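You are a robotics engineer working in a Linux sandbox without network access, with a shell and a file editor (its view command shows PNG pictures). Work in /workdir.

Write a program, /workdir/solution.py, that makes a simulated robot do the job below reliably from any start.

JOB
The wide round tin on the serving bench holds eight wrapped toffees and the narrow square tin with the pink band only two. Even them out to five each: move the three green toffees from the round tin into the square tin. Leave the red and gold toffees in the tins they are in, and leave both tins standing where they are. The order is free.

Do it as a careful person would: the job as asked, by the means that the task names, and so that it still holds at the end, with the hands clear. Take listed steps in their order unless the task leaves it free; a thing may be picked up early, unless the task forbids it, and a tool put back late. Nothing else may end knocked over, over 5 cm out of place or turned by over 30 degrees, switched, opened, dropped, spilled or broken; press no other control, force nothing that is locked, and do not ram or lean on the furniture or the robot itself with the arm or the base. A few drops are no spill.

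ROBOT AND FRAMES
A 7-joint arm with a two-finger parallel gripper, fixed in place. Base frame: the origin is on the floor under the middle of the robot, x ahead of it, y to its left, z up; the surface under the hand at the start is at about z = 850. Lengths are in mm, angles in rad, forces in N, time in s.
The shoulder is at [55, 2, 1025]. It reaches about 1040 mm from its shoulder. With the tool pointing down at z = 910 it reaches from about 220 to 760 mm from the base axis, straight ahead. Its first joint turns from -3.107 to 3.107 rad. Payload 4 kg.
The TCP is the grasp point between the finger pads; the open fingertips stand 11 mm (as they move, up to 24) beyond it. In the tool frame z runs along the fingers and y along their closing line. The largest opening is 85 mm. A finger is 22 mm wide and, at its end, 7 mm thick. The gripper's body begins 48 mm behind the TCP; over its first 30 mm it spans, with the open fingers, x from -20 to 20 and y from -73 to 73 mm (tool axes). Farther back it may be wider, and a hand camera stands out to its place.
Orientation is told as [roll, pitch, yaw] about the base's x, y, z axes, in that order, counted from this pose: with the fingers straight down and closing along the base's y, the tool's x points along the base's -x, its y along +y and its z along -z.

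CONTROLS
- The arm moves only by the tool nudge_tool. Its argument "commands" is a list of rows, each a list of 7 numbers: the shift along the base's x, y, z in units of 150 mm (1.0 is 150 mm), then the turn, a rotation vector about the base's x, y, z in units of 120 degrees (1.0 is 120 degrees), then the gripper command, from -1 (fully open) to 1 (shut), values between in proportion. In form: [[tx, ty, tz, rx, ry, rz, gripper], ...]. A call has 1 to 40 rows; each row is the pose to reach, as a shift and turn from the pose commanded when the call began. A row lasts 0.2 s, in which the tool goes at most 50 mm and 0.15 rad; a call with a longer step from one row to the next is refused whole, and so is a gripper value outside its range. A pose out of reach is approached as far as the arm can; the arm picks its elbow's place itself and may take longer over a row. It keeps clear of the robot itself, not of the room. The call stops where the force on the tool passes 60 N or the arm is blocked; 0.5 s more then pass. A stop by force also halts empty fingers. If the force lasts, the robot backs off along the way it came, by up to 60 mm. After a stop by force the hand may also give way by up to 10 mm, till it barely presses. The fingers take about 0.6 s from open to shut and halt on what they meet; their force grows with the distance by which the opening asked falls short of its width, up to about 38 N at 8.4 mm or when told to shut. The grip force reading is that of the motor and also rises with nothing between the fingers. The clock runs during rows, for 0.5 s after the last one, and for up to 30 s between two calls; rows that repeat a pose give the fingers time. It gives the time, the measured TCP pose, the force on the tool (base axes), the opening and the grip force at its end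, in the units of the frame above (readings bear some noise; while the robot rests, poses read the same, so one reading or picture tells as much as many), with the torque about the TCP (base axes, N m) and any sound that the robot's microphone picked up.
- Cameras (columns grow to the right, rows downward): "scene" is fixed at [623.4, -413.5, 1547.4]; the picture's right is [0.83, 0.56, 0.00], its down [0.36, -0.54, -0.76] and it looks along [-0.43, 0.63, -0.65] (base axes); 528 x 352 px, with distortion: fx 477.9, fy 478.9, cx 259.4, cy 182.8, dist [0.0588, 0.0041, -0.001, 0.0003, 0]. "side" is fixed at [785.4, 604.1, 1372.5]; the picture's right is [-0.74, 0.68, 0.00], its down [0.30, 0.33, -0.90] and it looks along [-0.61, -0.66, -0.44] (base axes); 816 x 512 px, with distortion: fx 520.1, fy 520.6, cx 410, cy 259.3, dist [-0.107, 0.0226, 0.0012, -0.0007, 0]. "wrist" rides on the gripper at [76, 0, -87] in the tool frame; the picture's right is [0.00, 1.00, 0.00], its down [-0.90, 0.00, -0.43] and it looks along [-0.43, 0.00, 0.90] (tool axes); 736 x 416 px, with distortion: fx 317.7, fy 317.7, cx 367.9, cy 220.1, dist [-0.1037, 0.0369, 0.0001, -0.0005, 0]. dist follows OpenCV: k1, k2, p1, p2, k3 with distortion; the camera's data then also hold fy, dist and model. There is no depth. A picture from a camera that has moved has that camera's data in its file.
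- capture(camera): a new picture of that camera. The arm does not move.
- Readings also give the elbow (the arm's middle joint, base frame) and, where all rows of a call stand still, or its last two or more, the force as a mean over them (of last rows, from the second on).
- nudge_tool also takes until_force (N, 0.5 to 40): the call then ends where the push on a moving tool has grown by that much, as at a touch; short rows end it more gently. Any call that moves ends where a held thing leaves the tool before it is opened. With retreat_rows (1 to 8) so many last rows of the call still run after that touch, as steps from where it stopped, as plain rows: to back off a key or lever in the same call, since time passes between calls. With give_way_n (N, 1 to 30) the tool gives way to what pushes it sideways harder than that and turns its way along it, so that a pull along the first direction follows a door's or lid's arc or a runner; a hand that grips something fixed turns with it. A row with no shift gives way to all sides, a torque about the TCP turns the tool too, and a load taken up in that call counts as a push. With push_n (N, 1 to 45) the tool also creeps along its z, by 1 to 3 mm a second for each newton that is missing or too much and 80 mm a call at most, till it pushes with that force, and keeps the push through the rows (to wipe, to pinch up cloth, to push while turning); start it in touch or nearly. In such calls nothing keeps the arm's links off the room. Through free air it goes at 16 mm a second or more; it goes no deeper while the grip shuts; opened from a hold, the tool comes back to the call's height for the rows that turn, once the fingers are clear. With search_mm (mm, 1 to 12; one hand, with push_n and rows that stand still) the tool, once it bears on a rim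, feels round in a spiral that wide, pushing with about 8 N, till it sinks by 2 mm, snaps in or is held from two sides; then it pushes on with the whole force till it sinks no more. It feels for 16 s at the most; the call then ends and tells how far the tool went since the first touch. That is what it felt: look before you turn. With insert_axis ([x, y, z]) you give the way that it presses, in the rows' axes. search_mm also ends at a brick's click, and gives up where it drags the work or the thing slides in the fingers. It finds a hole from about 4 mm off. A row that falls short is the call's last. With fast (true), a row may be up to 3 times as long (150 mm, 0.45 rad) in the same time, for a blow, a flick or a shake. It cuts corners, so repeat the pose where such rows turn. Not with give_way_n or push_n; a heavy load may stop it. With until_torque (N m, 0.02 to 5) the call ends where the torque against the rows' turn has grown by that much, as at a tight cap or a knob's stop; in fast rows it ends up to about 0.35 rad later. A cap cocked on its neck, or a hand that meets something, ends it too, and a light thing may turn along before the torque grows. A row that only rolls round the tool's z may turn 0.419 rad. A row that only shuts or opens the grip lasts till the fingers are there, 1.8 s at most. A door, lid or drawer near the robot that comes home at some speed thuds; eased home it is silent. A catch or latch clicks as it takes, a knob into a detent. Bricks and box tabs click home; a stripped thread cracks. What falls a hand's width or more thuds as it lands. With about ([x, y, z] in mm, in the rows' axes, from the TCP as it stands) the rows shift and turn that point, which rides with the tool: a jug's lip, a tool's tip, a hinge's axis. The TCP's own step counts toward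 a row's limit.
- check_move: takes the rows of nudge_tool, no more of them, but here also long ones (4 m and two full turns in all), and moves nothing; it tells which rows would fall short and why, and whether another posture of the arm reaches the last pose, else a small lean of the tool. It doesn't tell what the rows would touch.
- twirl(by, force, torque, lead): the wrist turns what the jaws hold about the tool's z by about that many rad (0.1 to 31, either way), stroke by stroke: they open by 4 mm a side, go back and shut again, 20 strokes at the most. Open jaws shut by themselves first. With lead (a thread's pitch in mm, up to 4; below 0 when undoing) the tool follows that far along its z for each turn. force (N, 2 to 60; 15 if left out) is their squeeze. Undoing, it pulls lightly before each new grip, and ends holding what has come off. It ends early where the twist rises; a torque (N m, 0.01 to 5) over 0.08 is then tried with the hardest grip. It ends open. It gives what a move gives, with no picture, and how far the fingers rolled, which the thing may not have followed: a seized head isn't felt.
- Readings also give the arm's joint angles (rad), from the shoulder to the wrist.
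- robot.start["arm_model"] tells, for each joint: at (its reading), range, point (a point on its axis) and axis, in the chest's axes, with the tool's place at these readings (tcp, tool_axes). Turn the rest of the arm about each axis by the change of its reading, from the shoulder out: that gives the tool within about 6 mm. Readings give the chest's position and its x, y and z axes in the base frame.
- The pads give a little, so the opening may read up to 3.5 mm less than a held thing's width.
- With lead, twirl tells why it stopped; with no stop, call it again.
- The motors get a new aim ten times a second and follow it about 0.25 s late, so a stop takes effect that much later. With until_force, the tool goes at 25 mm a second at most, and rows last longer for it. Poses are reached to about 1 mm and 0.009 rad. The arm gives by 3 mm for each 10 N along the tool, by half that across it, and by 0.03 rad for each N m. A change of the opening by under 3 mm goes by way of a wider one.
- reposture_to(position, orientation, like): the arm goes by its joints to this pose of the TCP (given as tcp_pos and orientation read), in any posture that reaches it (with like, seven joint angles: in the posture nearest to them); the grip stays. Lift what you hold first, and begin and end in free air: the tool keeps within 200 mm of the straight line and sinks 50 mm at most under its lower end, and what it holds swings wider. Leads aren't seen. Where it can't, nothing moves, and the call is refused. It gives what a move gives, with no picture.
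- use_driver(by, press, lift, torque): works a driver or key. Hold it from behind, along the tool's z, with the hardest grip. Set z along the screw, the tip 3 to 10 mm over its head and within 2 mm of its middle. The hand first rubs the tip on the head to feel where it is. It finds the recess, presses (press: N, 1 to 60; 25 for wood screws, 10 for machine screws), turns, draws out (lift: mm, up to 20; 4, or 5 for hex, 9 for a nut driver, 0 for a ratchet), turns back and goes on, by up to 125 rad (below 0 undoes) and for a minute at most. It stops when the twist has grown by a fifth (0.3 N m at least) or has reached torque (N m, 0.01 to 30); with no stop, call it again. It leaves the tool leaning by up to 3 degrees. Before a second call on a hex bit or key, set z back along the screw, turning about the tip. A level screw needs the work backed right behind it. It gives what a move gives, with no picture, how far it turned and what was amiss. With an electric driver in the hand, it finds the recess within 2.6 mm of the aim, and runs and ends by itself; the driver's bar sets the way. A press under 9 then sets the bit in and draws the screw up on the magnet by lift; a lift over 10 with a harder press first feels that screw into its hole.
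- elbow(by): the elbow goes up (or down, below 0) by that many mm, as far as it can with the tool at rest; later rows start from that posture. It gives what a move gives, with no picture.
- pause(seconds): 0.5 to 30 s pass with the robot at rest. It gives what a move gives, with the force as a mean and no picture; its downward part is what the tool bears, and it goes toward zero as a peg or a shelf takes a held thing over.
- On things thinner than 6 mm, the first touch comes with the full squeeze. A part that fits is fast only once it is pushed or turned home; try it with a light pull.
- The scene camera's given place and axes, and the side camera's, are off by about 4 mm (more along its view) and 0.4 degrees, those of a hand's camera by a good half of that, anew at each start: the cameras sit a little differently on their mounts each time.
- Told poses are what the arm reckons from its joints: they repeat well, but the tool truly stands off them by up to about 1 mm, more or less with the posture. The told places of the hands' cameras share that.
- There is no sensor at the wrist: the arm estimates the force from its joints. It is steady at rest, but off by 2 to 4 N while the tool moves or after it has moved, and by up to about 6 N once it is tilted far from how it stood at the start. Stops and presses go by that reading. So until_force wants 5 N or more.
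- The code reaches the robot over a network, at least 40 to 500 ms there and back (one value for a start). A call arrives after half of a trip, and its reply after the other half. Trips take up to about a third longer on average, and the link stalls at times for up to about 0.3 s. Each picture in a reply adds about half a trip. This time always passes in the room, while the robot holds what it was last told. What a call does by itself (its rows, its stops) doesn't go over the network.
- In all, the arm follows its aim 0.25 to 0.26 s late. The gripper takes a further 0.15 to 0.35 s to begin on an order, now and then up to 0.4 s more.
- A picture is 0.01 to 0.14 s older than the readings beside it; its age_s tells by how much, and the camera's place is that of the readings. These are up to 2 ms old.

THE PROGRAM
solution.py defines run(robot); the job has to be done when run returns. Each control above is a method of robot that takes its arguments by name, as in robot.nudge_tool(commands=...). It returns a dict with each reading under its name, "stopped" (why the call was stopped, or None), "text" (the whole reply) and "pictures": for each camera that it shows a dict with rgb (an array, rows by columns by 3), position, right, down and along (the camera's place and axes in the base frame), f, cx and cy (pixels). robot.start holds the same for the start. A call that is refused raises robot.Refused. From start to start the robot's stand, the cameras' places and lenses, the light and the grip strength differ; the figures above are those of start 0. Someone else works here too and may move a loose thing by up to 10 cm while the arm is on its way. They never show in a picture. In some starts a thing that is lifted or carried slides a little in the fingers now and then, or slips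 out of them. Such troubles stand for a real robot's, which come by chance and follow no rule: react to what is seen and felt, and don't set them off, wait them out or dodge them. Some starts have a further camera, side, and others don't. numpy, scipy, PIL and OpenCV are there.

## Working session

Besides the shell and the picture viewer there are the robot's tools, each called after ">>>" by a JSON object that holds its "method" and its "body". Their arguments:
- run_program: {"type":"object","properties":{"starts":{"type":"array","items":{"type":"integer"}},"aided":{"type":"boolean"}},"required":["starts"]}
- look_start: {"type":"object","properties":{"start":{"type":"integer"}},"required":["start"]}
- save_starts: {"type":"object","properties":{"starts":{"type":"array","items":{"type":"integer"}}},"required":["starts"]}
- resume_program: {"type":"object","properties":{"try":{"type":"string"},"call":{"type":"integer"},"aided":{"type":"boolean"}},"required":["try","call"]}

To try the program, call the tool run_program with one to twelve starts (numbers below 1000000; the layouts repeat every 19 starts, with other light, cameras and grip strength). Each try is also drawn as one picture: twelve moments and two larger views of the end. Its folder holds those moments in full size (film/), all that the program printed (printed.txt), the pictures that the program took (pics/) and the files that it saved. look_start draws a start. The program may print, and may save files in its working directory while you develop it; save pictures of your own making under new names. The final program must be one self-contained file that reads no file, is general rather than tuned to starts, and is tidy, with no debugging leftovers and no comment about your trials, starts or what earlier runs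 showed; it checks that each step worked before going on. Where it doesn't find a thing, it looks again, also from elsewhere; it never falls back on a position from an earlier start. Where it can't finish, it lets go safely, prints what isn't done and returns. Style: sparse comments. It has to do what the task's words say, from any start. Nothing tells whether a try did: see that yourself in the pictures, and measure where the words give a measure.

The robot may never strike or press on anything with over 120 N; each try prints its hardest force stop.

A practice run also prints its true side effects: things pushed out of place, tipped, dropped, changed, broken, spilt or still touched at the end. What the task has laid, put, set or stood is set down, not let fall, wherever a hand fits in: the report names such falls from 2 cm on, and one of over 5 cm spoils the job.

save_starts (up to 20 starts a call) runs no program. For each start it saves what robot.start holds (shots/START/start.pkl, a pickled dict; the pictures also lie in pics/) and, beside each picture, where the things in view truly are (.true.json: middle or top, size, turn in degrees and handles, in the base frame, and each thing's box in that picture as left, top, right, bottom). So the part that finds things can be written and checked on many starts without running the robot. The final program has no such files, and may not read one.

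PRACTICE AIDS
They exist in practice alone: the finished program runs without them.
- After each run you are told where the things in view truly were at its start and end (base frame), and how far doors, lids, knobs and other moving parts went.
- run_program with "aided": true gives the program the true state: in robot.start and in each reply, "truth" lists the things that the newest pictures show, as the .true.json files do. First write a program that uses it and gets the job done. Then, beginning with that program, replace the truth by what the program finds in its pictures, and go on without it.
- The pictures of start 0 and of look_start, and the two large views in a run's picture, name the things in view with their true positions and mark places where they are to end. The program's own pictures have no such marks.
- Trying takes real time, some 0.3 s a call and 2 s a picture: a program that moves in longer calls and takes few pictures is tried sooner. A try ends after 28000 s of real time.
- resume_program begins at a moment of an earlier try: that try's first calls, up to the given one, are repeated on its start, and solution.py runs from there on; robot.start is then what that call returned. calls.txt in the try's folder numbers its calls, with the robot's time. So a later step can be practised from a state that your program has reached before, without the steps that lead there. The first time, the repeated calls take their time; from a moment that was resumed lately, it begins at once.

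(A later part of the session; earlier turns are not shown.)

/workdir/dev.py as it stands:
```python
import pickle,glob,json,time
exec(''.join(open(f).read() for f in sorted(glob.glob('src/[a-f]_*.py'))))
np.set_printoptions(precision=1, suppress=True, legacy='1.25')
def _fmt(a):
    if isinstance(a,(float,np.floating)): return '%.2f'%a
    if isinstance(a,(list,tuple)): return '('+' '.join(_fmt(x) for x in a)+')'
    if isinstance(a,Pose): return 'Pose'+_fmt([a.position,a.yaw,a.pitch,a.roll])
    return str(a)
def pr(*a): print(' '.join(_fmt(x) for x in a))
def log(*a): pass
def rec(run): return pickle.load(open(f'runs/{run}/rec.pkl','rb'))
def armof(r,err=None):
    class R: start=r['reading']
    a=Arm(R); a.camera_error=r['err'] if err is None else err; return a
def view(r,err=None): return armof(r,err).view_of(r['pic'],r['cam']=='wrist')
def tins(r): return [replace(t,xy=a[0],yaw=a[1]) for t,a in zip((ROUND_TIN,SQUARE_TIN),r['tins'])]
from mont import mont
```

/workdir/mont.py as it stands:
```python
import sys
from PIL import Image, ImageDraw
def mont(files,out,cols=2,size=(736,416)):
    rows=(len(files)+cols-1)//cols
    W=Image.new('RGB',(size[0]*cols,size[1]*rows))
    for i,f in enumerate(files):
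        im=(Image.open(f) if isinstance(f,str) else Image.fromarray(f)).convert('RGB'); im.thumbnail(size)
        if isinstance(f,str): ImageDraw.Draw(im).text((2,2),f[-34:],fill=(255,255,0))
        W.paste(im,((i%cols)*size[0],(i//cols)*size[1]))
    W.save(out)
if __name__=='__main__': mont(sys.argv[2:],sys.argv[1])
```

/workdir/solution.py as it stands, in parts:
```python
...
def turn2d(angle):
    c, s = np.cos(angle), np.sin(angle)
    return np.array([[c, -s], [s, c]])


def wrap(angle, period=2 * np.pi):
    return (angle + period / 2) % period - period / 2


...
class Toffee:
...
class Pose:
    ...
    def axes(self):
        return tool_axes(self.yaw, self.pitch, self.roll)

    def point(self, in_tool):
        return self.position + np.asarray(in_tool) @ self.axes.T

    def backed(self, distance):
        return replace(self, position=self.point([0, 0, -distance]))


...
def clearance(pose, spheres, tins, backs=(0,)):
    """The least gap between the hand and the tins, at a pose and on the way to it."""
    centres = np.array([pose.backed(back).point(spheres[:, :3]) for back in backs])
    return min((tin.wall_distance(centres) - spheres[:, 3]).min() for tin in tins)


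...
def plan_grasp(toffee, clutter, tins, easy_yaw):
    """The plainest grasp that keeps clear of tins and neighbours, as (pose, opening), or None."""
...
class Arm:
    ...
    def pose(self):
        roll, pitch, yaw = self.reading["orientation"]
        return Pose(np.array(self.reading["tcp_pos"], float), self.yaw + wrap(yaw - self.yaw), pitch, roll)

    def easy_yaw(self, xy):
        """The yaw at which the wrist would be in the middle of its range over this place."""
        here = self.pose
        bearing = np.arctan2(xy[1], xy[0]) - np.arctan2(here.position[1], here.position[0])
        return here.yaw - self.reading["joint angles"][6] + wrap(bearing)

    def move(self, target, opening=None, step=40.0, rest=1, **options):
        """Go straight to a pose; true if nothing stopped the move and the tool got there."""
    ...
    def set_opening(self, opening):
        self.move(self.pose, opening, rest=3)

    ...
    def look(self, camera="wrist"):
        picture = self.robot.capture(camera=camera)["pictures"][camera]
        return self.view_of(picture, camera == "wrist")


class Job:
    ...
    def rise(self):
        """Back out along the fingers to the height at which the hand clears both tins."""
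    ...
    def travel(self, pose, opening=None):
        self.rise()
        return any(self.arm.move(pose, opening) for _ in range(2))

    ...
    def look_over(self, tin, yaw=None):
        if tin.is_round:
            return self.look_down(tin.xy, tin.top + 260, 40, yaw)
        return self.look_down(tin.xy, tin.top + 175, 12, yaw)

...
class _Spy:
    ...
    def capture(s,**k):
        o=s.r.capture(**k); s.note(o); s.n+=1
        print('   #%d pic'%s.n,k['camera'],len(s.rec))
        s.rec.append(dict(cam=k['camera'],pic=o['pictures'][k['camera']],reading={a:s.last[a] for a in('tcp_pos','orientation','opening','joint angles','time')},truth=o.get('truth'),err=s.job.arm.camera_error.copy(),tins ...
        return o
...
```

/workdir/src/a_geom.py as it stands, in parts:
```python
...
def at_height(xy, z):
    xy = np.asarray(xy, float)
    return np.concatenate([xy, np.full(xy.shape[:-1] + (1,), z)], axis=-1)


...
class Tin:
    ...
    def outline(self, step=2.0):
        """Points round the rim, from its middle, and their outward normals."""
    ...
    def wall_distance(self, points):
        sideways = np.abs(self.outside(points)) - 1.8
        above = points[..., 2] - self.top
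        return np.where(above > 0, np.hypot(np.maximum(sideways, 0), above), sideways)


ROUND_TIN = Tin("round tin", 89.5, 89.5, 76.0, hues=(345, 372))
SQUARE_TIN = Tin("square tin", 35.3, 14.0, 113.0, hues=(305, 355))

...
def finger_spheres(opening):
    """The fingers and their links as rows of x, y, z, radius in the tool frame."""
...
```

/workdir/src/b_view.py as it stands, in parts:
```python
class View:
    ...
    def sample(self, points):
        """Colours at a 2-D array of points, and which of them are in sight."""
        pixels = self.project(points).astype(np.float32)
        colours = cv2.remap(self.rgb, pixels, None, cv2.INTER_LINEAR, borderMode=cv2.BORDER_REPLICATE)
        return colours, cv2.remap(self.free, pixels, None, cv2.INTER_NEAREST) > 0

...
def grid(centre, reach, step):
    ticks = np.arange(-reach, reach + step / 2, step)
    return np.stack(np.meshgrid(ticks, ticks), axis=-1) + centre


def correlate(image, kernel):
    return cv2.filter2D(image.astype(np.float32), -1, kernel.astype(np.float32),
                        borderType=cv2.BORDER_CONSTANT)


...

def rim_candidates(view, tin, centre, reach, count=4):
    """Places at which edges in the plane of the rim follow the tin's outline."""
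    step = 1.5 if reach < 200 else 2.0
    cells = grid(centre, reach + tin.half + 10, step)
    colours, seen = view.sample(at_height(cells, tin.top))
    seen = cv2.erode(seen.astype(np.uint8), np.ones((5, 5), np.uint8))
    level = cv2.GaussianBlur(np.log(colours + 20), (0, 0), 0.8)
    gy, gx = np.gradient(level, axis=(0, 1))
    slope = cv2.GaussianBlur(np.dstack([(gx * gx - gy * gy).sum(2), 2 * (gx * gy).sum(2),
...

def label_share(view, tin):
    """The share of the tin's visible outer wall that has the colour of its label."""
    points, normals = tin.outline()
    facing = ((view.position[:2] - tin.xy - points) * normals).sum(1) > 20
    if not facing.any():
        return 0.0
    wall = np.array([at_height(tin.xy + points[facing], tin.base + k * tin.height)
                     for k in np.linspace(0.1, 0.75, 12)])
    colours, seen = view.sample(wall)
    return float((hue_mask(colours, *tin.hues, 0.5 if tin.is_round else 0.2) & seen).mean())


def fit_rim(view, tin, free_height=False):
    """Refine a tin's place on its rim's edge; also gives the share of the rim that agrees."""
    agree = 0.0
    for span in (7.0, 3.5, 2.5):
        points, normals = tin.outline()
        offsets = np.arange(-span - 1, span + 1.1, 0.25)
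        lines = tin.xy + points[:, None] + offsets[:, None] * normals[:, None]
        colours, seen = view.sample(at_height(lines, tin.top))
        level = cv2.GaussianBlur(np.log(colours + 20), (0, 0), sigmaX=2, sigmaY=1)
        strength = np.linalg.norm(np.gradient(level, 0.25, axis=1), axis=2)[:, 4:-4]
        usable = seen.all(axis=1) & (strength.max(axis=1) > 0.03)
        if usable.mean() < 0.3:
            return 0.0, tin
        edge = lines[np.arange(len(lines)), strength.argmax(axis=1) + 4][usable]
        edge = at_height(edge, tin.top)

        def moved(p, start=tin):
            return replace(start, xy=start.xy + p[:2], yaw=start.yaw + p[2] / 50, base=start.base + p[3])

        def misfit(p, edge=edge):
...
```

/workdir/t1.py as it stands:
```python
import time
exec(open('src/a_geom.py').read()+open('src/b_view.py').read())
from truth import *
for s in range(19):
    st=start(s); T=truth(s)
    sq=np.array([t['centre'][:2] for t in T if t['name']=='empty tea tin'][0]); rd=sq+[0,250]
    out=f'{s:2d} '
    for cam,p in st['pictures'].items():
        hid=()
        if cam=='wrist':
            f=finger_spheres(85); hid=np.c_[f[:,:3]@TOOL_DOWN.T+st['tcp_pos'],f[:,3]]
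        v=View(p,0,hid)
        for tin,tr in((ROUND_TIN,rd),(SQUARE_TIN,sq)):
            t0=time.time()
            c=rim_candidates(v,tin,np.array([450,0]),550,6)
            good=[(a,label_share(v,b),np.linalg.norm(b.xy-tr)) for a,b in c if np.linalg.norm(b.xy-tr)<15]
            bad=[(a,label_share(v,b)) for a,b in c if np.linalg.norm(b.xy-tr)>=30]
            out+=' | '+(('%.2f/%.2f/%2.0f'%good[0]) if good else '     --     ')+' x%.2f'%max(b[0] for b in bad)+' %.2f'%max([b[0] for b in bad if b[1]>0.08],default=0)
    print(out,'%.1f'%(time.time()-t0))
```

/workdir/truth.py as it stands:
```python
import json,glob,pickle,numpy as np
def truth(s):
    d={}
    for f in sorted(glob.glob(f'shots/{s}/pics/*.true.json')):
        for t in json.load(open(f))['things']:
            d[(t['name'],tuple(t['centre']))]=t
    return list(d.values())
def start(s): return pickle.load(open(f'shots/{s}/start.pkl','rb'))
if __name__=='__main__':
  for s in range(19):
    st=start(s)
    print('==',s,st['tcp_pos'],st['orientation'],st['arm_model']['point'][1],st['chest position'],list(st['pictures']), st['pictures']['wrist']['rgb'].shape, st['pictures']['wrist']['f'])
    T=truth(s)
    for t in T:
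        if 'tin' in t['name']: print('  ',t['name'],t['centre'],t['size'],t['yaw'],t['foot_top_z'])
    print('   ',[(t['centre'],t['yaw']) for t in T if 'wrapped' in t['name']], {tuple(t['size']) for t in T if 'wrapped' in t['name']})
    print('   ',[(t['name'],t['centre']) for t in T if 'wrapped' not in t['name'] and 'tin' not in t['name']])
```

View /tmp/a.png

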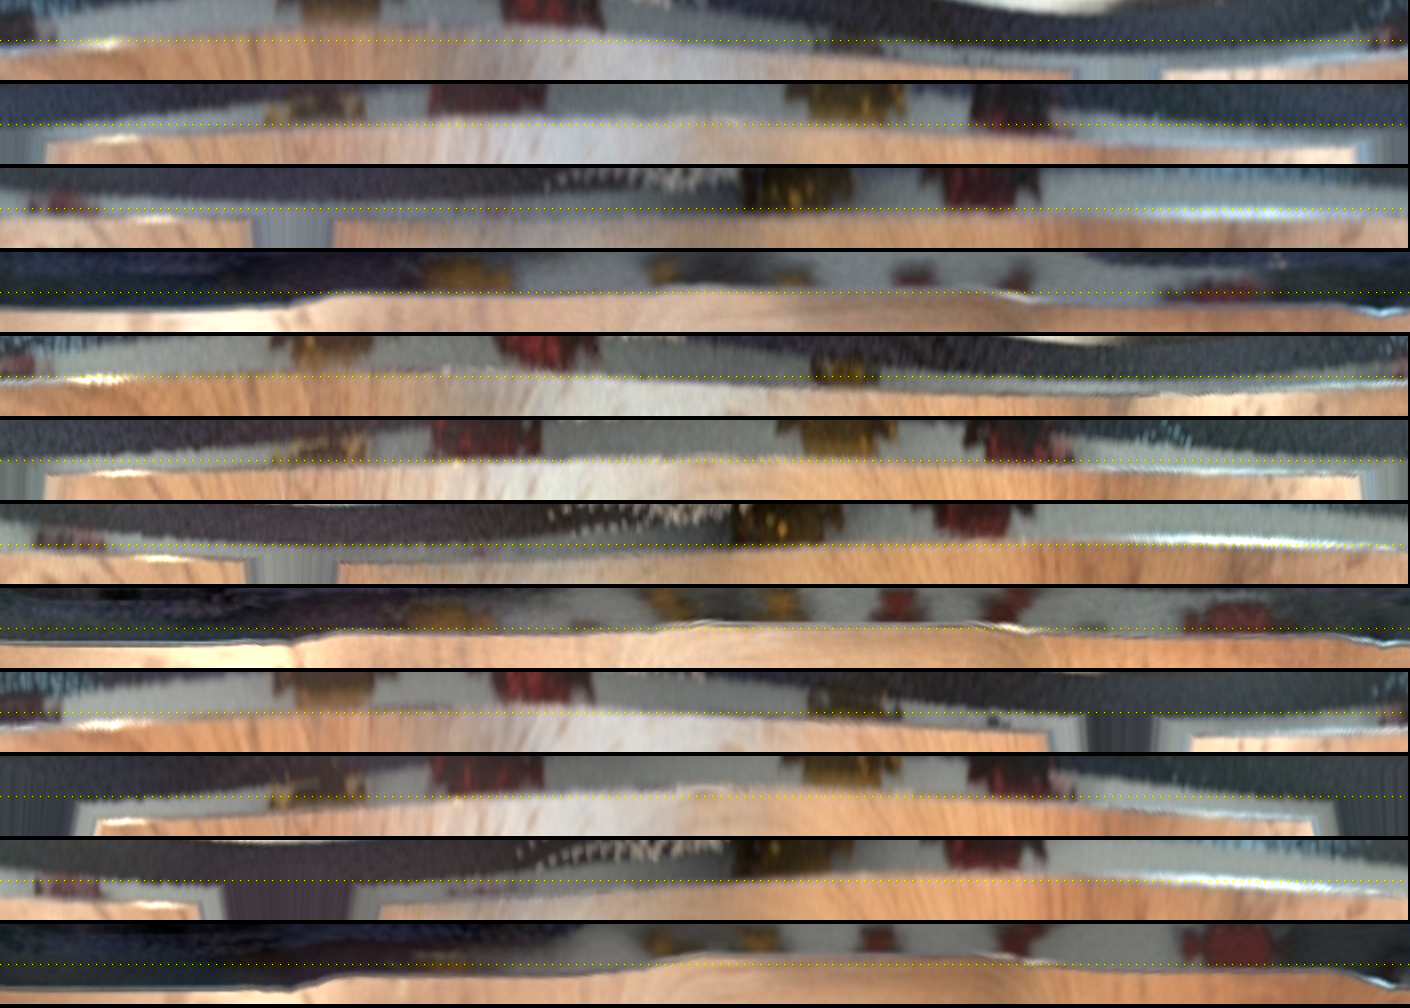

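```bash
cd /workdir; cat > ed.py <<'E'
def sub(f,a,b):
    s=open(f).read(); assert s.count(a)==1,(f,a,s.count(a)); open(f,'w').write(s.replace(a,b))
def between(f,a,b,new):
    s=open(f).read(); i=s.index(a); j=s.index(b,i) if b else len(s); open(f,'w').write(s[:i]+new+s[j:])
E
python3 - <<'E'
from ed import *
between('src/b_view.py','def rim_candidates','def label_share','''def warmth(colours):
    """High on the wood and on what mirrors it, low inside a tin."""
    return colours[..., 0] - 0.6 * colours[..., 2]


def rim_candidates(view, tin, centre, reach, count=1):
    """Places at which edges in the plane of the rim follow the tin's outline, with scores."""
    step = 1.5 if reach < 200 else 2.0
    cells = grid(centre, reach + 1.3 * tin.half, step)
    colours, seen = view.sample(at_height(cells, tin.top))
    seen = cv2.erode(seen.astype(np.uint8), np.ones((5, 5), np.uint8))
    gy, gx = np.gradient(cv2.GaussianBlur(warmth(colours), (0, 0), 1.0))
    weight = seen / np.sqrt(gx * gx + gy * gy + 16)
    gx, gy = gx * weight, gy * weight
    size = int(tin.half * 1.42 / step) + 1
    yaws = [0.0] if tin.is_round else np.radians(np.arange(-45, 45, 5))
    scores = []
    for yaw in yaws:
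        points, normals = replace(tin, yaw=yaw).outline(step / 2)
        cols, rows = (np.round(points / step).astype(int) + size).T
        kernel = np.zeros((2 * size + 1, 2 * size + 1, 3))
        np.add.at(kernel, (rows, cols), at_height(normals, 1.0) / len(normals))
        match = correlate(gx, kernel[..., 0]) + correlate(gy, kernel[..., 1])
        scores.append(match / np.maximum(correlate(seen, kernel[..., 2]), 0.6))
    best, best_yaw = np.max(scores, axis=0), np.argmax(scores, axis=0)
    best[np.linalg.norm(cells - centre, axis=-1) > reach] = -1
    found = []
    for _ in range(count):
        i = np.unravel_index(best.argmax(), best.shape)
        found.append((float(best[i]), replace(tin, xy=cells[i], yaw=yaws[best_yaw[i]])))
        best[np.linalg.norm(cells - cells[i], axis=-1) < 15] = -1
    return found


''')
sub('src/b_view.py','''        level = cv2.GaussianBlur(np.log(colours + 20), (0, 0), sigmaX=2, sigmaY=1)
        strength = np.linalg.norm(np.gradient(level, 0.25, axis=1), axis=2)[:, 4:-4]
        usable = seen.all(axis=1) & (strength.max(axis=1) > 0.03)
''','''        level = cv2.GaussianBlur(warmth(colours), (0, 0), sigmaX=2, sigmaY=1)
        strength = np.gradient(level, 0.25, axis=1)[:, 4:-4]
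        usable = seen.all(axis=1) & (strength.max(axis=1) > 2)
''')
E
python3 t1.py | cut -c1-170; cat > t3.py <<'E'
exec(open('dev.py').read())
for run,off in(('004_start0',[420,0]),('004_start1',[470,0]),('004_start2',[420,50])):
  R=rec(run)
  for k,hs in((0,(89,90,91)),(1,(35,35.5,36))):
    c=np.array(off,float)+[0,250*(1-k)]
    idx=[i for i,r in enumerate(R[:12]) if np.linalg.norm(r['reading']['tcp_pos'][:2]-c)<125 and r['reading']['tcp_pos'][2]>1000]
    for h in hs:
        out=[]
        for i in idx[1-k:6]:
            v=view(R[i],np.zeros(3)); t=replace((ROUND_TIN,SQUARE_TIN)[k],xy=c,half=h,corner=14 if k else h)
            sc,t=rim_candidates(v,t,c,15)[0]; ag,t=fit_rim(v,t,True)
            out.append((int(v.position[2]-t.top),sc,ag,t.xy-c,round(t.base-850,1)))
        pr(h,out)
E
python3 t3.py
```

```text
 0  | 0.91/0.50/ 8 x0.45 0.45 | 0.97/0.55/ 7 x0.55 0.00 | 0.89/0.47/ 9 x0.53 0.00 | 0.70/0.13/ 3 x0.85 0.00 | 0.77/0.13/ 4 x0.50 0.00 | 0.95/0.13/ 8 x0.76 0.00 0.9
 1  | 0.90/0.55/12 x0.44 0.00 | 0.96/0.73/10 x0.68 0.00 | 0.85/0.50/ 3 x0.44 0.00 | 0.97/0.16/ 2 x0.67 0.00 | 0.83/0.12/ 7 x0.53 0.00 | 0.94/0.13/11 x0.75 0.00 0.8
 2  | 0.88/0.55/ 4 x0.36 0.00 | 0.94/0.58/ 2 x0.51 0.00 | 0.71/0.22/ 7 x0.62 0.00 |      --      x0.57 0.00 | 0.65/0.07/ 3 x0.53 0.00 | 0.69/0.05/ 4 x0.65 0.00 0.9
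 3  | 0.91/0.55/ 6 x0.45 0.00 | 0.96/0.58/ 6 x0.62 0.00 | 0.47/0.05/ 8 x0.47 0.00 | 0.96/0.13/ 2 x0.67 0.00 | 0.87/0.12/12 x0.48 0.00 | 0.89/0.14/14 x0.74 0.00 0.8
 4  | 0.92/0.51/ 4 x0.44 0.00 | 0.96/0.52/ 2 x0.62 0.48 | 0.68/0.17/ 2 x0.62 0.00 |      --      x0.68 0.00 | 0.68/0.12/ 3 x0.57 0.00 | 0.86/0.15/ 6 x0.75 0.00 0.8
 5  | 0.89/0.49/ 4 x0.35 0.00 | 0.94/0.52/ 4 x0.55 0.00 | 0.56/0.18/ 8 x0.64 0.00 |      --      x0.84 0.00 | 0.85/0.00/ 2 x0.53 0.00 | 0.72/0.15/ 4 x0.68 0.00 0.8
 6  | 0.92/0.52/ 2 x0.46 0.00 | 0.90/0.79/ 5 x0.71 0.00 |      --      x0.66 0.38 | 0.92/0.00/ 7 x0.80 0.00 | 0.74/0.10/ 3 x0.49 0.00 | 0.94/0.12/ 4 x0.73 0.00 0.9
 7  | 0.91/0.46/ 9 x0.43 0.00 | 0.95/0.55/10 x0.54 0.52 | 0.68/0.15/15 x0.64 0.00 | 0.97/0.05/ 6 x0.73 0.00 | 0.92/0.12/ 9 x0.55 0.00 | 0.93/0.14/12 x0.79 0.00 0.8
 8  | 0.88/0.52/ 6 x0.37 0.00 | 0.95/0.56/ 6 x0.61 0.47 | 0.92/0.56/ 7 x0.49 0.00 | 0.70/0.00/ 7 x0.81 0.00 | 0.84/0.13/ 4 x0.52 0.00 | 0.92/0.13/ 2 x0.73 0.00 0.8
 9  | 0.90/0.58/ 5 x0.40 0.00 | 0.96/0.59/ 4 x0.63 0.00 | 0.60/0.12/ 9 x0.59 0.00 | 0.58/0.04/11 x0.66 0.00 | 0.89/0.12/ 8 x0.60 0.00 | 0.89/0.21/ 4 x0.76 0.65 0.8
10  | 0.75/0.09/ 0 x0.53 0.00 | 0.89/0.13/ 0 x0.69 0.00 | 0.52/0.13/ 8 x0.64 0.00 | 0.59/0.02/ 4 x0.73 0.00 | 0.89/0.46/ 5 x0.42 0.00 | 0.95/0.56/ 4 x0.51 0.00 0.9
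11  | 0.89/0.45/11 x0.46 0.00 | 0.97/0.85/10 x0.67 0.00 | 0.63/0.38/ 9 x0.58 0.00 | 0.98/0.10/ 6 x0.85 0.00 | 0.95/0.12/ 2 x0.55 0.00 | 0.94/0.13/ 2 x0.76 0.00 0.8
12  | 0.55/0.27/ 5 x0.53 0.00 | 0.97/0.88/ 4 x0.69 0.00 | 0.92/0.52/ 2 x0.60 0.00 | 0.82/0.59/ 3 x0.74 0.00 | 0.83/0.12/ 6 x0.47 0.00 | 0.91/0.13/ 6 x0.71 0.00 0.8
13  | 0.92/0.44/ 6 x0.49 0.00 | 0.97/0.62/ 4 x0.62 0.00 | 0.50/0.07/ 6 x0.70 0.00 | 0.81/0.01/ 6 x0.85 0.00 | 0.93/0.12/ 7 x0.48 0.00 | 0.93/0.12/14 x0.74 0.00 0.8
14  | 0.85/0.55/10 x0.60 0.00 | 0.90/0.87/11 x0.63 0.00 | 0.82/0.23/ 5 x0.74 0.00 |      --      x0.56 0.00 | 0.97/0.12/ 2 x0.46 0.00 | 0.94/0.11/ 2 x0.73 0.00 0.9
15  | 0.90/0.51/ 7 x0.40 0.00 | 0.95/0.58/ 4 x0.47 0.46 | 0.63/0.21/ 4 x0.63 0.00 |      --      x0.59 0.00 | 0.75/0.16/ 6 x0.48 0.00 | 0.94/0.13/ 5 x0.71 0.00 0.8
16  | 0.93/0.57/ 2 x0.44 0.00 | 0.97/0.64/ 2 x0.67 0.00 | 0.70/0.17/ 2 x0.60 0.00 |      --      x0.54 0.00 | 0.76/0.13/ 8 x0.49 0.00 | 0.94/0.14/ 6 x0.75 0.00 0.9
17  | 0.92/0.47/ 6 x0.45 0.00 | 0.97/0.61/ 6 x0.71 0.00 | 0.50/0.11/10 x0.48 0.00 | 0.73/0.02/ 0 x0.85 0.00 | 0.70/0.14/ 6 x0.48 0.00 | 0.96/0.12/ 6 x0.77 0.00 0.8
18  | 0.77/0.12/ 9 x0.41 0.00 | 0.92/0.11/ 8 x0.67 0.57 | 0.60/0.15/ 6 x0.61 0.00 |      --      x0.65 0.00 | 0.89/0.49/ 2 x0.49 0.00 | 0.97/0.57/ 2 x0.64 0.00 0.8
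89 ((262 0.90 1.00 [ 0.4 -2.9] -2.10) (262 0.93 1.00 [ 0.9 -1.8] -2.60) (262 0.92 0.98 [-0.4 -1. ] -2.30) (262 0.93 1.00 [ 0.9 -1.9] -2.70) (187 0.84 0.96 [ 2.2 -1.6] -4.10))
90 ((265 0.84 1.00 [ 0.3 -2.4] -5.00) (265 0.86 1.00 [ 0.4 -1.8] -5.50) (265 0.87 1.00 [-0.5 -1.4] -5.10) (265 0.86 1.00 [ 0.4 -1.9] -5.60) (189 0.76 0.95 [ 1.  -1.6] -6.20))
91 ((268 0.73 1.00 [ 0.2 -2. ] -8.00) (268 0.71 1.00 [ 0.  -1.8] -8.50) (268 0.78 0.99 [-0.6 -1.8] -8.20) (268 0.71 1.00 [ 0.  -1.9] -8.60) (192 0.66 0.96 [-0.2 -1.6] -8.30))
35 ((173 0.95 0.98 [-0.3 -1.5] 1.40) (146 0.91 0.92 [ 2.2 -1. ] 0.30) (173 0.96 1.00 [ 0.1 -1.5] 0.80))
35.50 ((175 0.95 1.00 [-0.4 -1.4] -1.30) (148 0.90 0.91 [ 1.4 -1. ] -2.00) (176 0.96 1.00 [-0.1 -1.5] -1.80))
36 ((178 0.94 0.95 [-0.5 -1.4] -3.80) (150 0.89 0.93 [ 0.5 -1. ] -4.10) (178 0.96 1.00 [-0.3 -1.5] -4.40))
89 ((257 0.92 1.00 [-2.   0.9] 3.90) (255 0.94 1.00 [-2.4 -0.7] 3.80) (256 0.93 1.00 [-1.3 -1.7] 3.30) (255 0.94 1.00 [-2.4 -0.7] 3.90) (181 0.92 1.00 [-2.  -0.9] 2.90))
90 ((259 0.94 1.00 [-2.2  1.4] 1.00) (258 0.95 1.00 [-2.8 -0.8] 1.00) (259 0.94 1.00 [-1.3 -2.2] 0.50) (258 0.95 1.00 [-2.8 -0.7] 1.10) (183 0.95 0.99 [-2.7 -0.8] 0.90))
91 ((262 0.93 1.00 [-2.3  1.9] -1.80) (261 0.95 1.00 [-3.3 -0.8] -1.90) (262 0.94 1.00 [-1.4 -2.6] -2.30) (261 0.95 1.00 [-3.3 -0.7] -1.80) (185 0.95 0.99 [-3.4 -0.7] -1.10))
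35 ((167 0.94 1.00 [-2.4 -0.7] 7.30) (140 0.90 0.94 [-0.5 -0.5] 5.80) (167 0.94 1.00 [-2.6 -0.5] 6.90))
35.50 ((169 0.97 1.00 [-2.7 -0.7] 4.80) (142 0.93 0.94 [-1.4 -0.6] 3.80) (170 0.97 1.00 [-2.9 -0.4] 4.30))
36 ((172 0.98 0.99 [-2.8 -0.7] 2.40) (144 0.95 0.94 [-2.3 -0.6] 1.90) (172 0.97 1.00 [-3.1 -0.5] 1.80))
89 ((253 0.88 1.00 [-0.8 -5.1] 6.50) (252 0.91 1.00 [ 5.6 -2.9] 6.70) (253 0.88 0.98 [4.7 4.1] 6.50) (253 0.91 1.00 [ 5.7 -2.6] 6.70) (178 0.81 0.99 [ 5.7 -2.7] 5.60))
90 ((256 0.93 1.00 [-1.  -4.7] 3.70) (255 0.93 1.00 [ 5.2 -2.9] 3.80) (256 0.93 0.98 [4.6 3.7] 3.70) (256 0.93 1.00 [ 5.3 -2.7] 3.80) (180 0.89 0.98 [ 5.  -2.6] 3.60))
91 ((258 0.94 1.00 [-1.1 -4.3] 0.80) (257 0.95 1.00 [ 4.8 -2.9] 1.00) (259 0.95 0.99 [4.5 3.3] 0.80) (259 0.95 1.00 [ 4.9 -2.7] 1.00) (182 0.93 0.99 [ 4.4 -2.6] 1.50))
35 ((164 0.86 1.00 [ 4.8 -2.2] 10.00) (137 0.82 0.96 [ 6.9 -2.5] 8.50) (165 0.87 1.00 [ 5.1 -2.3] 9.90))
35.50 ((167 0.95 1.00 [ 4.7 -2.3] 7.60) (139 0.89 0.96 [ 6.  -2.6] 6.50) (167 0.96 1.00 [ 4.9 -2.3] 7.40))
36 ((169 0.96 1.00 [ 4.5 -2.5] 5.10) (141 0.91 0.94 [ 5.1 -2.6] 4.50) (169 0.97 0.97 [ 4.8 -2.4] 5.00))
```

```bash
cd /workdir; sed -i 's/Tin("round tin", 89.5, 89.5, 76.0/Tin("round tin", 90.5, 90.5, 76.0/; s/Tin("square tin", 35.3, 14.0, 113.0/Tin("square tin", 36.4, 14.0, 113.0/; s/sideways = np.abs(self.outside(points)) - 1.8/sideways = np.abs(self.outside(points) + 1.1) - 1.8/' src/a_geom.py
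cat src/[a-f]_*.py > solution.py; cat >> solution.py <<'E'
def run(robot):
    import time
    j=Job(robot); a=j.arm
    j.round.xy=np.array([420.,250]); j.square.xy=np.array([420.,0])
    for (x,y,yaw),(px,py,turn) in(((485,264,111),(478,255,1.2)),((400,187,-9),(430,205,1.0))):
        t=Toffee(np.array([x,y],float),np.radians(yaw),854)
        t0=time.time(); pose,op=plan_grasp(t,np.zeros((0,2)),j.tins,a.easy_yaw(t.xy)); print(_fmt(pose),op,time.time()-t0)
        j.travel(pose.backed((j.travel_z - pose.position[2]) / -pose.axes[2, 2]),op); a.look()
        a.move(pose.backed(40),step=15); a.look(); a.move(pose.backed(14)); a.move(pose.backed(-6), step=2.5, rest=0, until_force=5)
        print((pose.position - a.pose.position) @ pose.axes[:, 2]); a.move(a.pose.backed(2.5)); a.set_opening(0); print(a.opening); a.look()
        p=a.pose; j.rise(); print(a.opening)
        q=replace(p,position=p.position+[420-x,250-y,0] if 0 else np.array([450,235,p.position[2]]) if x>450 else np.array([440,280,p.position[2]]),yaw=p.yaw+(turn if p.yaw<a.easy_yaw(t.xy) else -turn))
        q.position[:2]+=np.array([447,222] if x>450 else [437,277])-q.point([0,0,24])[:2]
        print(clearance(q,finger_spheres(op),j.tins,(0,30,60)))
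        j.travel(q.backed(140)); a.move(q.backed(20),step=15,until_force=8); a.move(q,step=3,until_force=5); a.set_opening(a.opening+7); j.rise()
    j.look_over(j.round)
def _fmt(a): return np.round(np.r_[a.position,a.yaw,a.pitch,a.roll],2).tolist()
E
```

```text
(no output)
```

>>> {"method": "run_program", "body": {"starts": [3], "aided": true}}

```text
start 3: the program ran to its end; ended at 64 s after 34 calls; force stops 0; side effects: toffee was pushed out of place; toffee was pushed out of place; toffee was to be left alone; toffee was to be left alone; picture: runs/005_start3/film.png
truly, at the start (base frame, mm): wrapped toffee middle [448.0, 250.0, 860.0], turned 0.0 degrees; empty tea tin middle [420.0, 0.0, 906.0], turned 0.0 degrees; wrapped toffee middle [405.0, 276.0, 860.0], turned 0.0 degrees; wrapped toffee middle [405.0, 224.0, 860.0], turned 0.0 degrees; wrapped toffee middle [363.0, 217.0, 860.0], turned -63.0 degrees; wrapped toffee middle [400.0, 187.0, 860.0], turned -9.0 degrees; tin of toffees middle [420.0, 250.0, 888.0], turned 0.0 degrees; wrapped toffee middle [376.0, 299.0, 860.0], turned -130.0 degrees; wrapped toffee middle [420.0, 316.0, 860.0], turned 180.0 degrees; wrapped toffee middle [485.0, 264.0, 860.0], turned 111.0 degrees; tea bag middle [575.0, 10.0, 853.0]; coffee capsule middle [580.0, 390.0, 863.0], turned 25.0 degrees
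truly, at the end (base frame, mm): wrapped toffee middle [455.0, 268.0, 860.0], turned 94.0 degrees; empty tea tin middle [420.0, 0.0, 906.0], turned 0.0 degrees; wrapped toffee middle [408.0, 279.0, 860.0], turned -2.0 degrees; wrapped toffee middle [407.0, 227.0, 860.0], turned -2.0 degrees; tin of toffees middle [422.0, 252.0, 888.0], turned -2.0 degrees; wrapped toffee middle [364.0, 222.0, 860.0], turned -65.0 degrees; wrapped toffee middle [379.0, 302.0, 860.0], turned -131.0 degrees; wrapped toffee middle [424.0, 319.0, 860.0], turned -180.0 degrees; wrapped toffee middle [449.0, 303.0, 860.0], turned -166.0 degrees; wrapped toffee middle [492.0, 254.0, 860.0], turned 75.0 degrees; coffee capsule middle [580.0, 390.0, 863.0], turned 25.0 degrees; cream candle button middle [620.0, 469.0, 887.0], slid to -0.0 (shut 0.0, open 2.0); coffee capsule middle [665.0, 390.0, 863.0], turned 25.0 degrees; tea bag middle [575.0, 10.0, 853.0]; battery candle middle [620.0, 480.0, 879.0], turned 0.0 degrees; sugar bowl middle [750.0, 170.0, 878.0], turned 0.0 degrees
truly, parts that move: cream candle button slides from 0 (shut) to 2 (open) mm: -0 at the start, -0 to -0 on the way, -0 at the end; top serving bench drawer slides from 0 (shut) to 638 (open) mm: 0 at the start, 0 to 0 on the way, 0 at the end
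[474.15, 259.84, 878.7, -2.78, 0.55, 0.0] 42.0 1.177872657775879
-0.2245343220411007
30.0
30.0
-7.783721284213567
[401.82, 198.47, 878.7, -4.87, 0.55, 0.0] 42.0 0.9925563335418701
-0.16595724337651244
30.0
30.0
-7.981322037786836
```

```bash
cd /workdir; cat src/[a-f]_*.py > solution.py; cat >> solution.py <<'E'
def run(robot):
    j=Job(robot); a=j.arm
    j.round.xy=np.array([420.,250]); j.square.xy=np.array([420.,0])
    def show():
        r=robot.capture(camera='wrist'); print([(t['centre'],t['yaw'],t['tilt']) for t in r['truth'] if 'wrapped' in t['name'] and abs(t['centre'][1]-a.pose.position[1])<100])
    yaw=a.easy_yaw(j.round.xy); yaw+=wrap(np.pi-yaw)
    mode=robot.start['tcp_pos'][1]>100
    if mode:
        # closed fingertips push the end of the red toffee at (485, 264)
        def P(x,y,z): 
            p=Pose(np.zeros(3),yaw,0.35); p.position=np.array([x,y,z])-p.point([0,0,24.3]); return p
        j.travel(P(474,295,860).backed(150),0); a.move(P(466,288,860),step=10,until_force=6)
        a.move(P(466,272,860),step=2,until_force=6); a.move(P(478,280,860),step=2,until_force=6); a.move(P(484,281,860),step=2,until_force=6); j.rise(); j.look_over(j.round); show()
    else:
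        for (x,y),(dx,dy) in(((448,250),(16,-8)),((405,276),(16,-9)),((405,224),(-16,9))):
            pose,op=plan_grasp(Toffee(np.array([x,y],float),0,854),np.zeros((0,2)),j.tins,a.easy_yaw((x,y)))
            j.travel(pose.backed(145),op); a.move(pose.backed(2.5),step=15); a.set_opening(0); j.rise()
            j.travel(Pose(np.array([420+dx,dy,1020.]),yaw)); a.move(Pose(np.array([420+dx,dy,985.]),yaw)); a.set_opening(22); j.look_over(j.square); show()
E
```

```text
(no output)
```

>>> {"method": "run_program", "body": {"starts": [3,0], "aided": true}}

```text
start 3: the program ran to its end; ended at 23 s after 10 calls; force stops 0; side effects: none; picture: runs/006_start3/film.png
truly, at the start (base frame, mm): wrapped toffee middle [448.0, 250.0, 860.0], turned 0.0 degrees; empty tea tin middle [420.0, 0.0, 906.0], turned 0.0 degrees; wrapped toffee middle [405.0, 276.0, 860.0], turned 0.0 degrees; wrapped toffee middle [405.0, 224.0, 860.0], turned 0.0 degrees; wrapped toffee middle [363.0, 217.0, 860.0], turned -63.0 degrees; wrapped toffee middle [400.0, 187.0, 860.0], turned -9.0 degrees; tin of toffees middle [420.0, 250.0, 888.0], turned 0.0 degrees; wrapped toffee middle [376.0, 299.0, 860.0], turned -130.0 degrees; wrapped toffee middle [420.0, 316.0, 860.0], turned 180.0 degrees; wrapped toffee middle [485.0, 264.0, 860.0], turned 111.0 degrees; tea bag middle [575.0, 10.0, 853.0]; coffee capsule middle [580.0, 390.0, 863.0], turned 25.0 degrees
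truly, at the end (base frame, mm): wrapped toffee middle [451.0, 255.0, 860.0], turned -3.0 degrees; empty tea tin middle [420.0, 0.0, 906.0], turned 0.0 degrees; wrapped toffee middle [409.0, 282.0, 860.0], turned -3.0 degrees; wrapped toffee middle [406.0, 230.0, 860.0], turned -3.0 degrees; tin of toffees middle [423.0, 256.0, 888.0], turned -3.0 degrees; wrapped toffee middle [364.0, 225.0, 860.0], turned -65.0 degrees; wrapped toffee middle [381.0, 307.0, 860.0], turned -132.0 degrees; wrapped toffee middle [399.0, 194.0, 860.0], turned -12.0 degrees; wrapped toffee middle [426.0, 322.0, 860.0], turned 177.0 degrees; wrapped toffee middle [496.0, 265.0, 860.0], turned 93.0 degrees; coffee capsule middle [580.0, 390.0, 863.0], turned 25.0 degrees; cream candle button middle [620.0, 469.0, 887.0], slid to -0.0 (shut 0.0, open 2.0); coffee capsule middle [665.0, 390.0, 863.0], turned 25.0 degrees; tea bag middle [575.0, 10.0, 853.0]; battery candle middle [620.0, 480.0, 879.0], turned 0.0 degrees; sugar bowl middle [750.0, 170.0, 878.0], turned 0.0 degrees
truly, parts that move: cream candle button slides from 0 (shut) to 2 (open) mm: -0 at the start, -0 to -0 on the way, -0 at the end; top serving bench drawer slides from 0 (shut) to 638 (open) mm: 0 at the start, 0 to 0 on the way, 0 at the end
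[([451.0, 255.0, 860.0], -3.0, 0), ([409.0, 282.0, 860.0], -3.0, 0), ([406.0, 230.0, 860.0], -3.0, 0), ([364.0, 225.0, 860.0], -65.0, 0), ([381.0, 307.0, 860.0], -132.0, 0), ([399.0, 194.0, 860.0], -12.0, 0), ([426.0, 322.0, 860.0], 177.0, 0), ([496.0, 265.0, 860.0], 93.0, 0)]

start 0: the program ran to its end; ended at 52 s after 34 calls; force stops 0; side effects: none; picture: runs/006_start0/film.png
truly, at the start (base frame, mm): wrapped toffee middle [448.0, 250.0, 860.0], turned 0.0 degrees; empty tea tin middle [420.0, 0.0, 906.0], turned 0.0 degrees; wrapped toffee middle [405.0, 276.0, 860.0], turned 0.0 degrees; wrapped toffee middle [405.0, 224.0, 860.0], turned 0.0 degrees; wrapped toffee middle [420.0, -16.0, 860.0], turned 0.0 degrees; wrapped toffee middle [420.0, 16.0, 860.0], turned 0.0 degrees; wrapped toffee middle [400.0, 187.0, 860.0], turned -9.0 degrees; tea bag middle [565.0, -65.0, 853.0]; tea bag middle [575.0, 10.0, 853.0]; wrapped toffee middle [363.0, 217.0, 860.0], turned -63.0 degrees; mug middle [630.0, -140.0, 897.0], turned -110.0 degrees; tin of toffees middle [420.0, 250.0, 888.0], turned 0.0 degrees; wrapped toffee middle [485.0, 264.0, 860.0], turned 111.0 degrees; mug middle [610.0, -270.0, 897.0], turned -60.0 degrees; wrapped toffee middle [376.0, 299.0, 860.0], turned -130.0 degrees; milk jug middle [730.0, 20.0, 900.0], turned -100.0 degrees
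truly, at the end (base frame, mm): wrapped toffee middle [402.0, 2.0, 860.0], turned -3.0 degrees; empty tea tin middle [420.0, 0.0, 906.0], turned 0.0 degrees; wrapped toffee middle [427.0, -6.0, 865.0], turned 30.0 degrees; wrapped toffee middle [406.0, 6.0, 872.0], turned -17.0 degrees; wrapped toffee middle [411.0, 21.0, 860.0], turned 2.0 degrees; wrapped toffee middle [411.0, -22.0, 860.0], turned -21.0 degrees; wrapped toffee middle [400.0, 187.0, 860.0], turned -9.0 degrees; wrapped toffee middle [363.0, 217.0, 860.0], turned -63.0 degrees; tea bag middle [565.0, -65.0, 853.0]; tea bag middle [575.0, 10.0, 853.0]; tin of toffees middle [420.0, 250.0, 888.0], turned 0.0 degrees; mug middle [630.0, -140.0, 897.0], turned -110.0 degrees; wrapped toffee middle [485.0, 264.0, 860.0], turned 111.0 degrees; wrapped toffee middle [376.0, 299.0, 860.0], turned -130.0 degrees; wrapped toffee middle [420.0, 316.0, 860.0], turned 180.0 degrees; mug middle [610.0, -270.0, 897.0], turned -60.0 degrees
truly, parts that move: cream candle button slides from 0 (shut) to 2 (open) mm: -0 at the start, -0 to -0 on the way, -0 at the end; top serving bench drawer slides from 0 (shut) to 638 (open) mm: 0 at the start, 0 to 0 on the way, 0 at the end
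[([419.0, 0.0, 860.0], -9.0, 0), ([411.0, 21.0, 860.0], 2.0, 0), ([414.0, -18.0, 860.0], 3.0, 0)]
[([401.0, 2.0, 860.0], -3.0, 0), ([425.0, -3.0, 866.0], 20.0, 36), ([411.0, 21.0, 860.0], 2.0, 0), ([411.0, -22.0, 860.0], -20.0, 0)]
[([402.0, 2.0, 860.0], -3.0, 0), ([427.0, -6.0, 865.0], 30.0, 28), ([406.0, 6.0, 872.0], -17.0, 0), ([411.0, 21.0, 860.0], 2.0, 0), ([411.0, -22.0, 860.0], -21.0, 0)]
```

```bash
cd /workdir; cat src/[a-f]_*.py > solution.py; cat >> solution.py <<'E'
def run(robot):
    j=Job(robot); a=j.arm
    j.round.xy=np.array([420.,250]); j.square.xy=np.array([420.,0])
    def take(x,y,yaw):
        pose,op=plan_grasp(Toffee(np.array([x,y],float),np.radians(yaw),854),np.zeros((0,2)),j.tins,a.easy_yaw((x,y)))
        j.travel(pose.backed(170),op); a.move(pose.backed(2.5),step=15); a.set_opening(0); p=a.pose; j.rise(); return p
    p=take(448,250,0); j.travel(Pose(np.array([420,0,1020.]),p.yaw)); a.move(Pose(np.array([420,0,953.]),p.yaw),step=10); a.set_opening(22); j.rise()
    p=take(485,264,111); j.travel(p.backed(170))
    for turn in (1.0,-1.0):
        q=replace(p,yaw=p.yaw+turn,position=p.position.copy()); q.position[:2]+=np.array([455,255])-q.point([0,0,24])[:2]
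        c=clearance(q,finger_spheres(38),j.tins,(0,30,60)); print(c)
        if c>0: break
    j.travel(q.backed(170)); a.move(q,step=10,until_force=8); a.set_opening(37); j.rise(); j.look_over(j.round)
E
```

```text
(no output)
```

>>> {"method": "run_program", "body": {"starts": [3], "aided": true}}

```text
start 3: the program ran to its end; ended at 48 s after 20 calls; force stops 0; side effects: toffee was pushed out of place; toffee was to be left alone; picture: runs/007_start3/film.png
truly, at the start (base frame, mm): wrapped toffee middle [448.0, 250.0, 860.0], turned 0.0 degrees; empty tea tin middle [420.0, 0.0, 906.0], turned 0.0 degrees; wrapped toffee middle [405.0, 276.0, 860.0], turned 0.0 degrees; wrapped toffee middle [405.0, 224.0, 860.0], turned 0.0 degrees; wrapped toffee middle [363.0, 217.0, 860.0], turned -63.0 degrees; wrapped toffee middle [400.0, 187.0, 860.0], turned -9.0 degrees; tin of toffees middle [420.0, 250.0, 888.0], turned 0.0 degrees; wrapped toffee middle [376.0, 299.0, 860.0], turned -130.0 degrees; wrapped toffee middle [420.0, 316.0, 860.0], turned 180.0 degrees; wrapped toffee middle [485.0, 264.0, 860.0], turned 111.0 degrees; tea bag middle [575.0, 10.0, 853.0]; coffee capsule middle [580.0, 390.0, 863.0], turned 25.0 degrees
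truly, at the end (base frame, mm): wrapped toffee middle [418.0, -2.0, 860.0], turned 6.0 degrees; empty tea tin middle [420.0, 0.0, 906.0], turned 0.0 degrees; wrapped toffee middle [406.0, 280.0, 860.0], turned 0.0 degrees; wrapped toffee middle [406.0, 228.0, 860.0], turned 0.0 degrees; tin of toffees middle [421.0, 254.0, 888.0], turned 0.0 degrees; wrapped toffee middle [364.0, 221.0, 860.0], turned -62.0 degrees; wrapped toffee middle [377.0, 303.0, 860.0], turned -129.0 degrees; wrapped toffee middle [401.0, 191.0, 860.0], turned -9.0 degrees; wrapped toffee middle [455.0, 257.0, 860.0], turned 54.0 degrees; wrapped toffee middle [421.0, 320.0, 860.0], turned -180.0 degrees; coffee capsule middle [580.0, 390.0, 863.0], turned 25.0 degrees; cream candle button middle [620.0, 469.0, 887.0], slid to -0.0 (shut 0.0, open 2.0); coffee capsule middle [665.0, 390.0, 863.0], turned 25.0 degrees; tea bag middle [575.0, 10.0, 853.0]; battery candle middle [620.0, 480.0, 879.0], turned 0.0 degrees; sugar bowl middle [750.0, 170.0, 878.0], turned 0.0 degrees
truly, parts that move: cream candle button slides from 0 (shut) to 2 (open) mm: -0 at the start, -0 to -0 on the way, -0 at the end; top serving bench drawer slides from 0 (shut) to 638 (open) mm: 0 at the start, 0 to 0 on the way, 0 at the end
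-7.883392296938945
-3.564991807178315
```

```bash
cd /workdir; python3 -c "import mujoco" 2>&1 | tail -1; cat > exp_base.py <<'E'
def log(*a): pass
class Lab:
    def __init__(s,robot):
        s.r=robot; s.j=Job(robot); s.a=s.j.arm; s.f=open('log.txt','w')
        sq=[t['centre'] for t in robot.start['truth'] if t['name']=='empty tea tin'][0]
        s.o=np.array(sq[:2],float); s.j.square.xy=s.o; s.j.round.xy=s.o+[0,250]
        s.rng=np.random.default_rng(int(abs(robot.start['tcp_pos'][1])*10))
        s.c=s.o+[-10,-230]
    def w(s,*a): print(*a,file=s.f,flush=True)
    def yaw(s,y=0.0):
        e=s.a.easy_yaw(s.c); return e+wrap(y-e,np.pi)
    def out_of_tin(s,rel,yaw):
        xy=s.o+rel; pose,op=plan_grasp(Toffee(xy,np.radians(yaw),854),np.zeros((0,2)),s.j.tins,s.a.easy_yaw(xy))
        s.j.travel(pose.backed(165),op); s.a.move(pose.backed(2.0),step=20); s.a.set_opening(0); s.j.rise(); return pose
    def go(s,xy,z,yaw,op=None,**k): return s.a.move(Pose(at_height(xy,z),yaw),op,**k)
    def see(s):
        s.go(s.c+[-60,0],1000,s.yaw() if abs(wrap(s.yaw()-np.pi))<1 else s.a.pose.yaw,step=48)
        T=s.r.capture(camera='wrist')['truth']
        return [t for t in T if 'wrapped' in t['name'] and t['centre'][1]<s.o[1]-55]
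    def take(s,t,op=27,slide=0,up=2.0):
        y=np.radians(t['yaw']); xy=np.array(t['centre'][:2])+slide*turn2d(y)[:,0]; y=s.yaw(y)
        z=max(t['foot_top_z'][0],t['foot_top_z'][1]-13)+24+up
        s.go(xy,z+35,y,op,step=48); s.go(xy,z,y,step=15,rest=1); s.a.set_opening(0); w=s.a.opening
        s.go(xy,z+40,y,rest=0); return w
    def put(s,xy,fall=0,yaw=0.0,dop=7):
        y=s.yaw(yaw); z=876+fall+0.5
        s.go(xy,max(z,915),y,step=48,rest=0 if fall==0 else 1); s.go(xy,z,y,step=15,rest=1); s.go(xy,z,y,rest=1); p=s.a.pose
        s.a.set_opening(s.a.opening+dop)
        if z<915: s.go(xy,915,y,rest=0)
        return p
E
cat src/[a-f]_*.py exp_base.py > solution.py; cat >> solution.py <<'E'
def run(robot):
    L=Lab(robot); a=L.a
    L.out_of_tin([28,250],0); L.j.travel(Pose(at_height(L.c,1020),L.yaw())); L.put(L.c)
    for sl in(0,18,21,23):
        t=L.see()[0]; L.w('slide',sl,t['centre'],t['yaw'],L.take(t,slide=sl)); L.put(np.array(t['centre'][:2])+sl*turn2d(np.radians(t['yaw']))[:,0],yaw=np.radians(t['yaw']))
    t=L.see()[0]
    for k in range(16):
        up=(2,7)[k%2]; dop=(7,4)[k//2%2]
        w=L.take(t,up=up); p=L.put(L.c,fall=66,dop=dop); t=L.see()[0]
        L.w(up,dop,w,np.round(np.array(t['centre'][:2])-p.position[:2],1),wrap(t['yaw'],180),t['tilt'])
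E
```

```text
(no output)
```

>>> {"method": "run_program", "body": {"starts": [0], "aided": true}}

```text
start 0: the program ran to its end; ended at 276 s after 218 calls; force stops 0; side effects: none; picture: runs/008_start0/film.png
truly, at the start (base frame, mm): wrapped toffee middle [448.0, 250.0, 860.0], turned 0.0 degrees; empty tea tin middle [420.0, 0.0, 906.0], turned 0.0 degrees; wrapped toffee middle [405.0, 276.0, 860.0], turned 0.0 degrees; wrapped toffee middle [405.0, 224.0, 860.0], turned 0.0 degrees; wrapped toffee middle [420.0, -16.0, 860.0], turned 0.0 degrees; wrapped toffee middle [420.0, 16.0, 860.0], turned 0.0 degrees; wrapped toffee middle [400.0, 187.0, 860.0], turned -9.0 degrees; tea bag middle [565.0, -65.0, 853.0]; tea bag middle [575.0, 10.0, 853.0]; wrapped toffee middle [363.0, 217.0, 860.0], turned -63.0 degrees; mug middle [630.0, -140.0, 897.0], turned -110.0 degrees; tin of toffees middle [420.0, 250.0, 888.0], turned 0.0 degrees; wrapped toffee middle [485.0, 264.0, 860.0], turned 111.0 degrees; mug middle [610.0, -270.0, 897.0], turned -60.0 degrees; wrapped toffee middle [376.0, 299.0, 860.0], turned -130.0 degrees; milk jug middle [730.0, 20.0, 900.0], turned -100.0 degrees
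truly, at the end (base frame, mm): wrapped toffee middle [410.0, -230.0, 856.0], turned -176.0 degrees; empty tea tin middle [420.0, 0.0, 906.0], turned 0.0 degrees; wrapped toffee middle [405.0, 276.0, 860.0], turned 0.0 degrees; wrapped toffee middle [405.0, 224.0, 860.0], turned 0.0 degrees; mug middle [610.0, -270.0, 897.0], turned -60.0 degrees; tea bag middle [565.0, -65.0, 853.0]; mug middle [630.0, -140.0, 897.0], turned -110.0 degrees; tea bag middle [575.0, 10.0, 853.0]; teaspoon middle [600.0, -430.0, 857.0], turned 12.0 degrees; sponge middle [600.0, -540.0, 866.0]; wrapped toffee middle [400.0, 187.0, 860.0], turned -9.0 degrees
truly, parts that move: cream candle button slides from 0 (shut) to 2 (open) mm: -0 at the start, -0 to -0 on the way, -0 at the end; top serving bench drawer slides from 0 (shut) to 638 (open) mm: 0 at the start, 0 to 0 on the way, 0 at the end; kettle switch turns from 0 (shut) to 14 (open) degrees: 0 at the start, 0 to 0 on the way, 0 at the end
```

```bash
cd /workdir; cat runs/008_start0/log.txt
```

```text
slide 0 [411.0, -230.0, 856.0] 0.0 15.4
slide 18 [411.0, -230.0, 856.0] 0.0 14.7
slide 21 [411.0, -230.0, 856.0] 0.0 10.9
slide 23 [410.0, -230.0, 856.0] 1.0 10.9
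2 7 15.4 [-0.3 -0.4] 5.0 0
7 7 14.7 [ -1.1 -20.9] 0.0 0
2 4 14.7 [0.1 0.4] 10.0 0
7 4 15.4 [ 6.2 -4.8] 36.0 0
2 7 14.7 [17.  33.9] 87.0 180
7 7 15.4 [  1.  123.1] -16.0 90
2 4 12.2 [-0.1  0.1] 5.0 90
7 4 12.2 [ 8. 21.] 68.0 0
2 7 15.4 [ 1.9 -2.4] -4.0 0
7 7 14.7 [  0.7 -29. ] 0.0 0
2 4 15.4 [-0.3 -1.1] 5.0 0
7 4 14.7 [ 0.1 -0.4] 0.0 0
2 7 15.4 [-0.4 -1.5] -7.0 0
7 7 15.4 [  2.5 -23.7] 5.0 0
2 4 15.4 [0.3 2.3] -5.0 0
7 4 15.4 [0.2 0.4] 4.0 0
```

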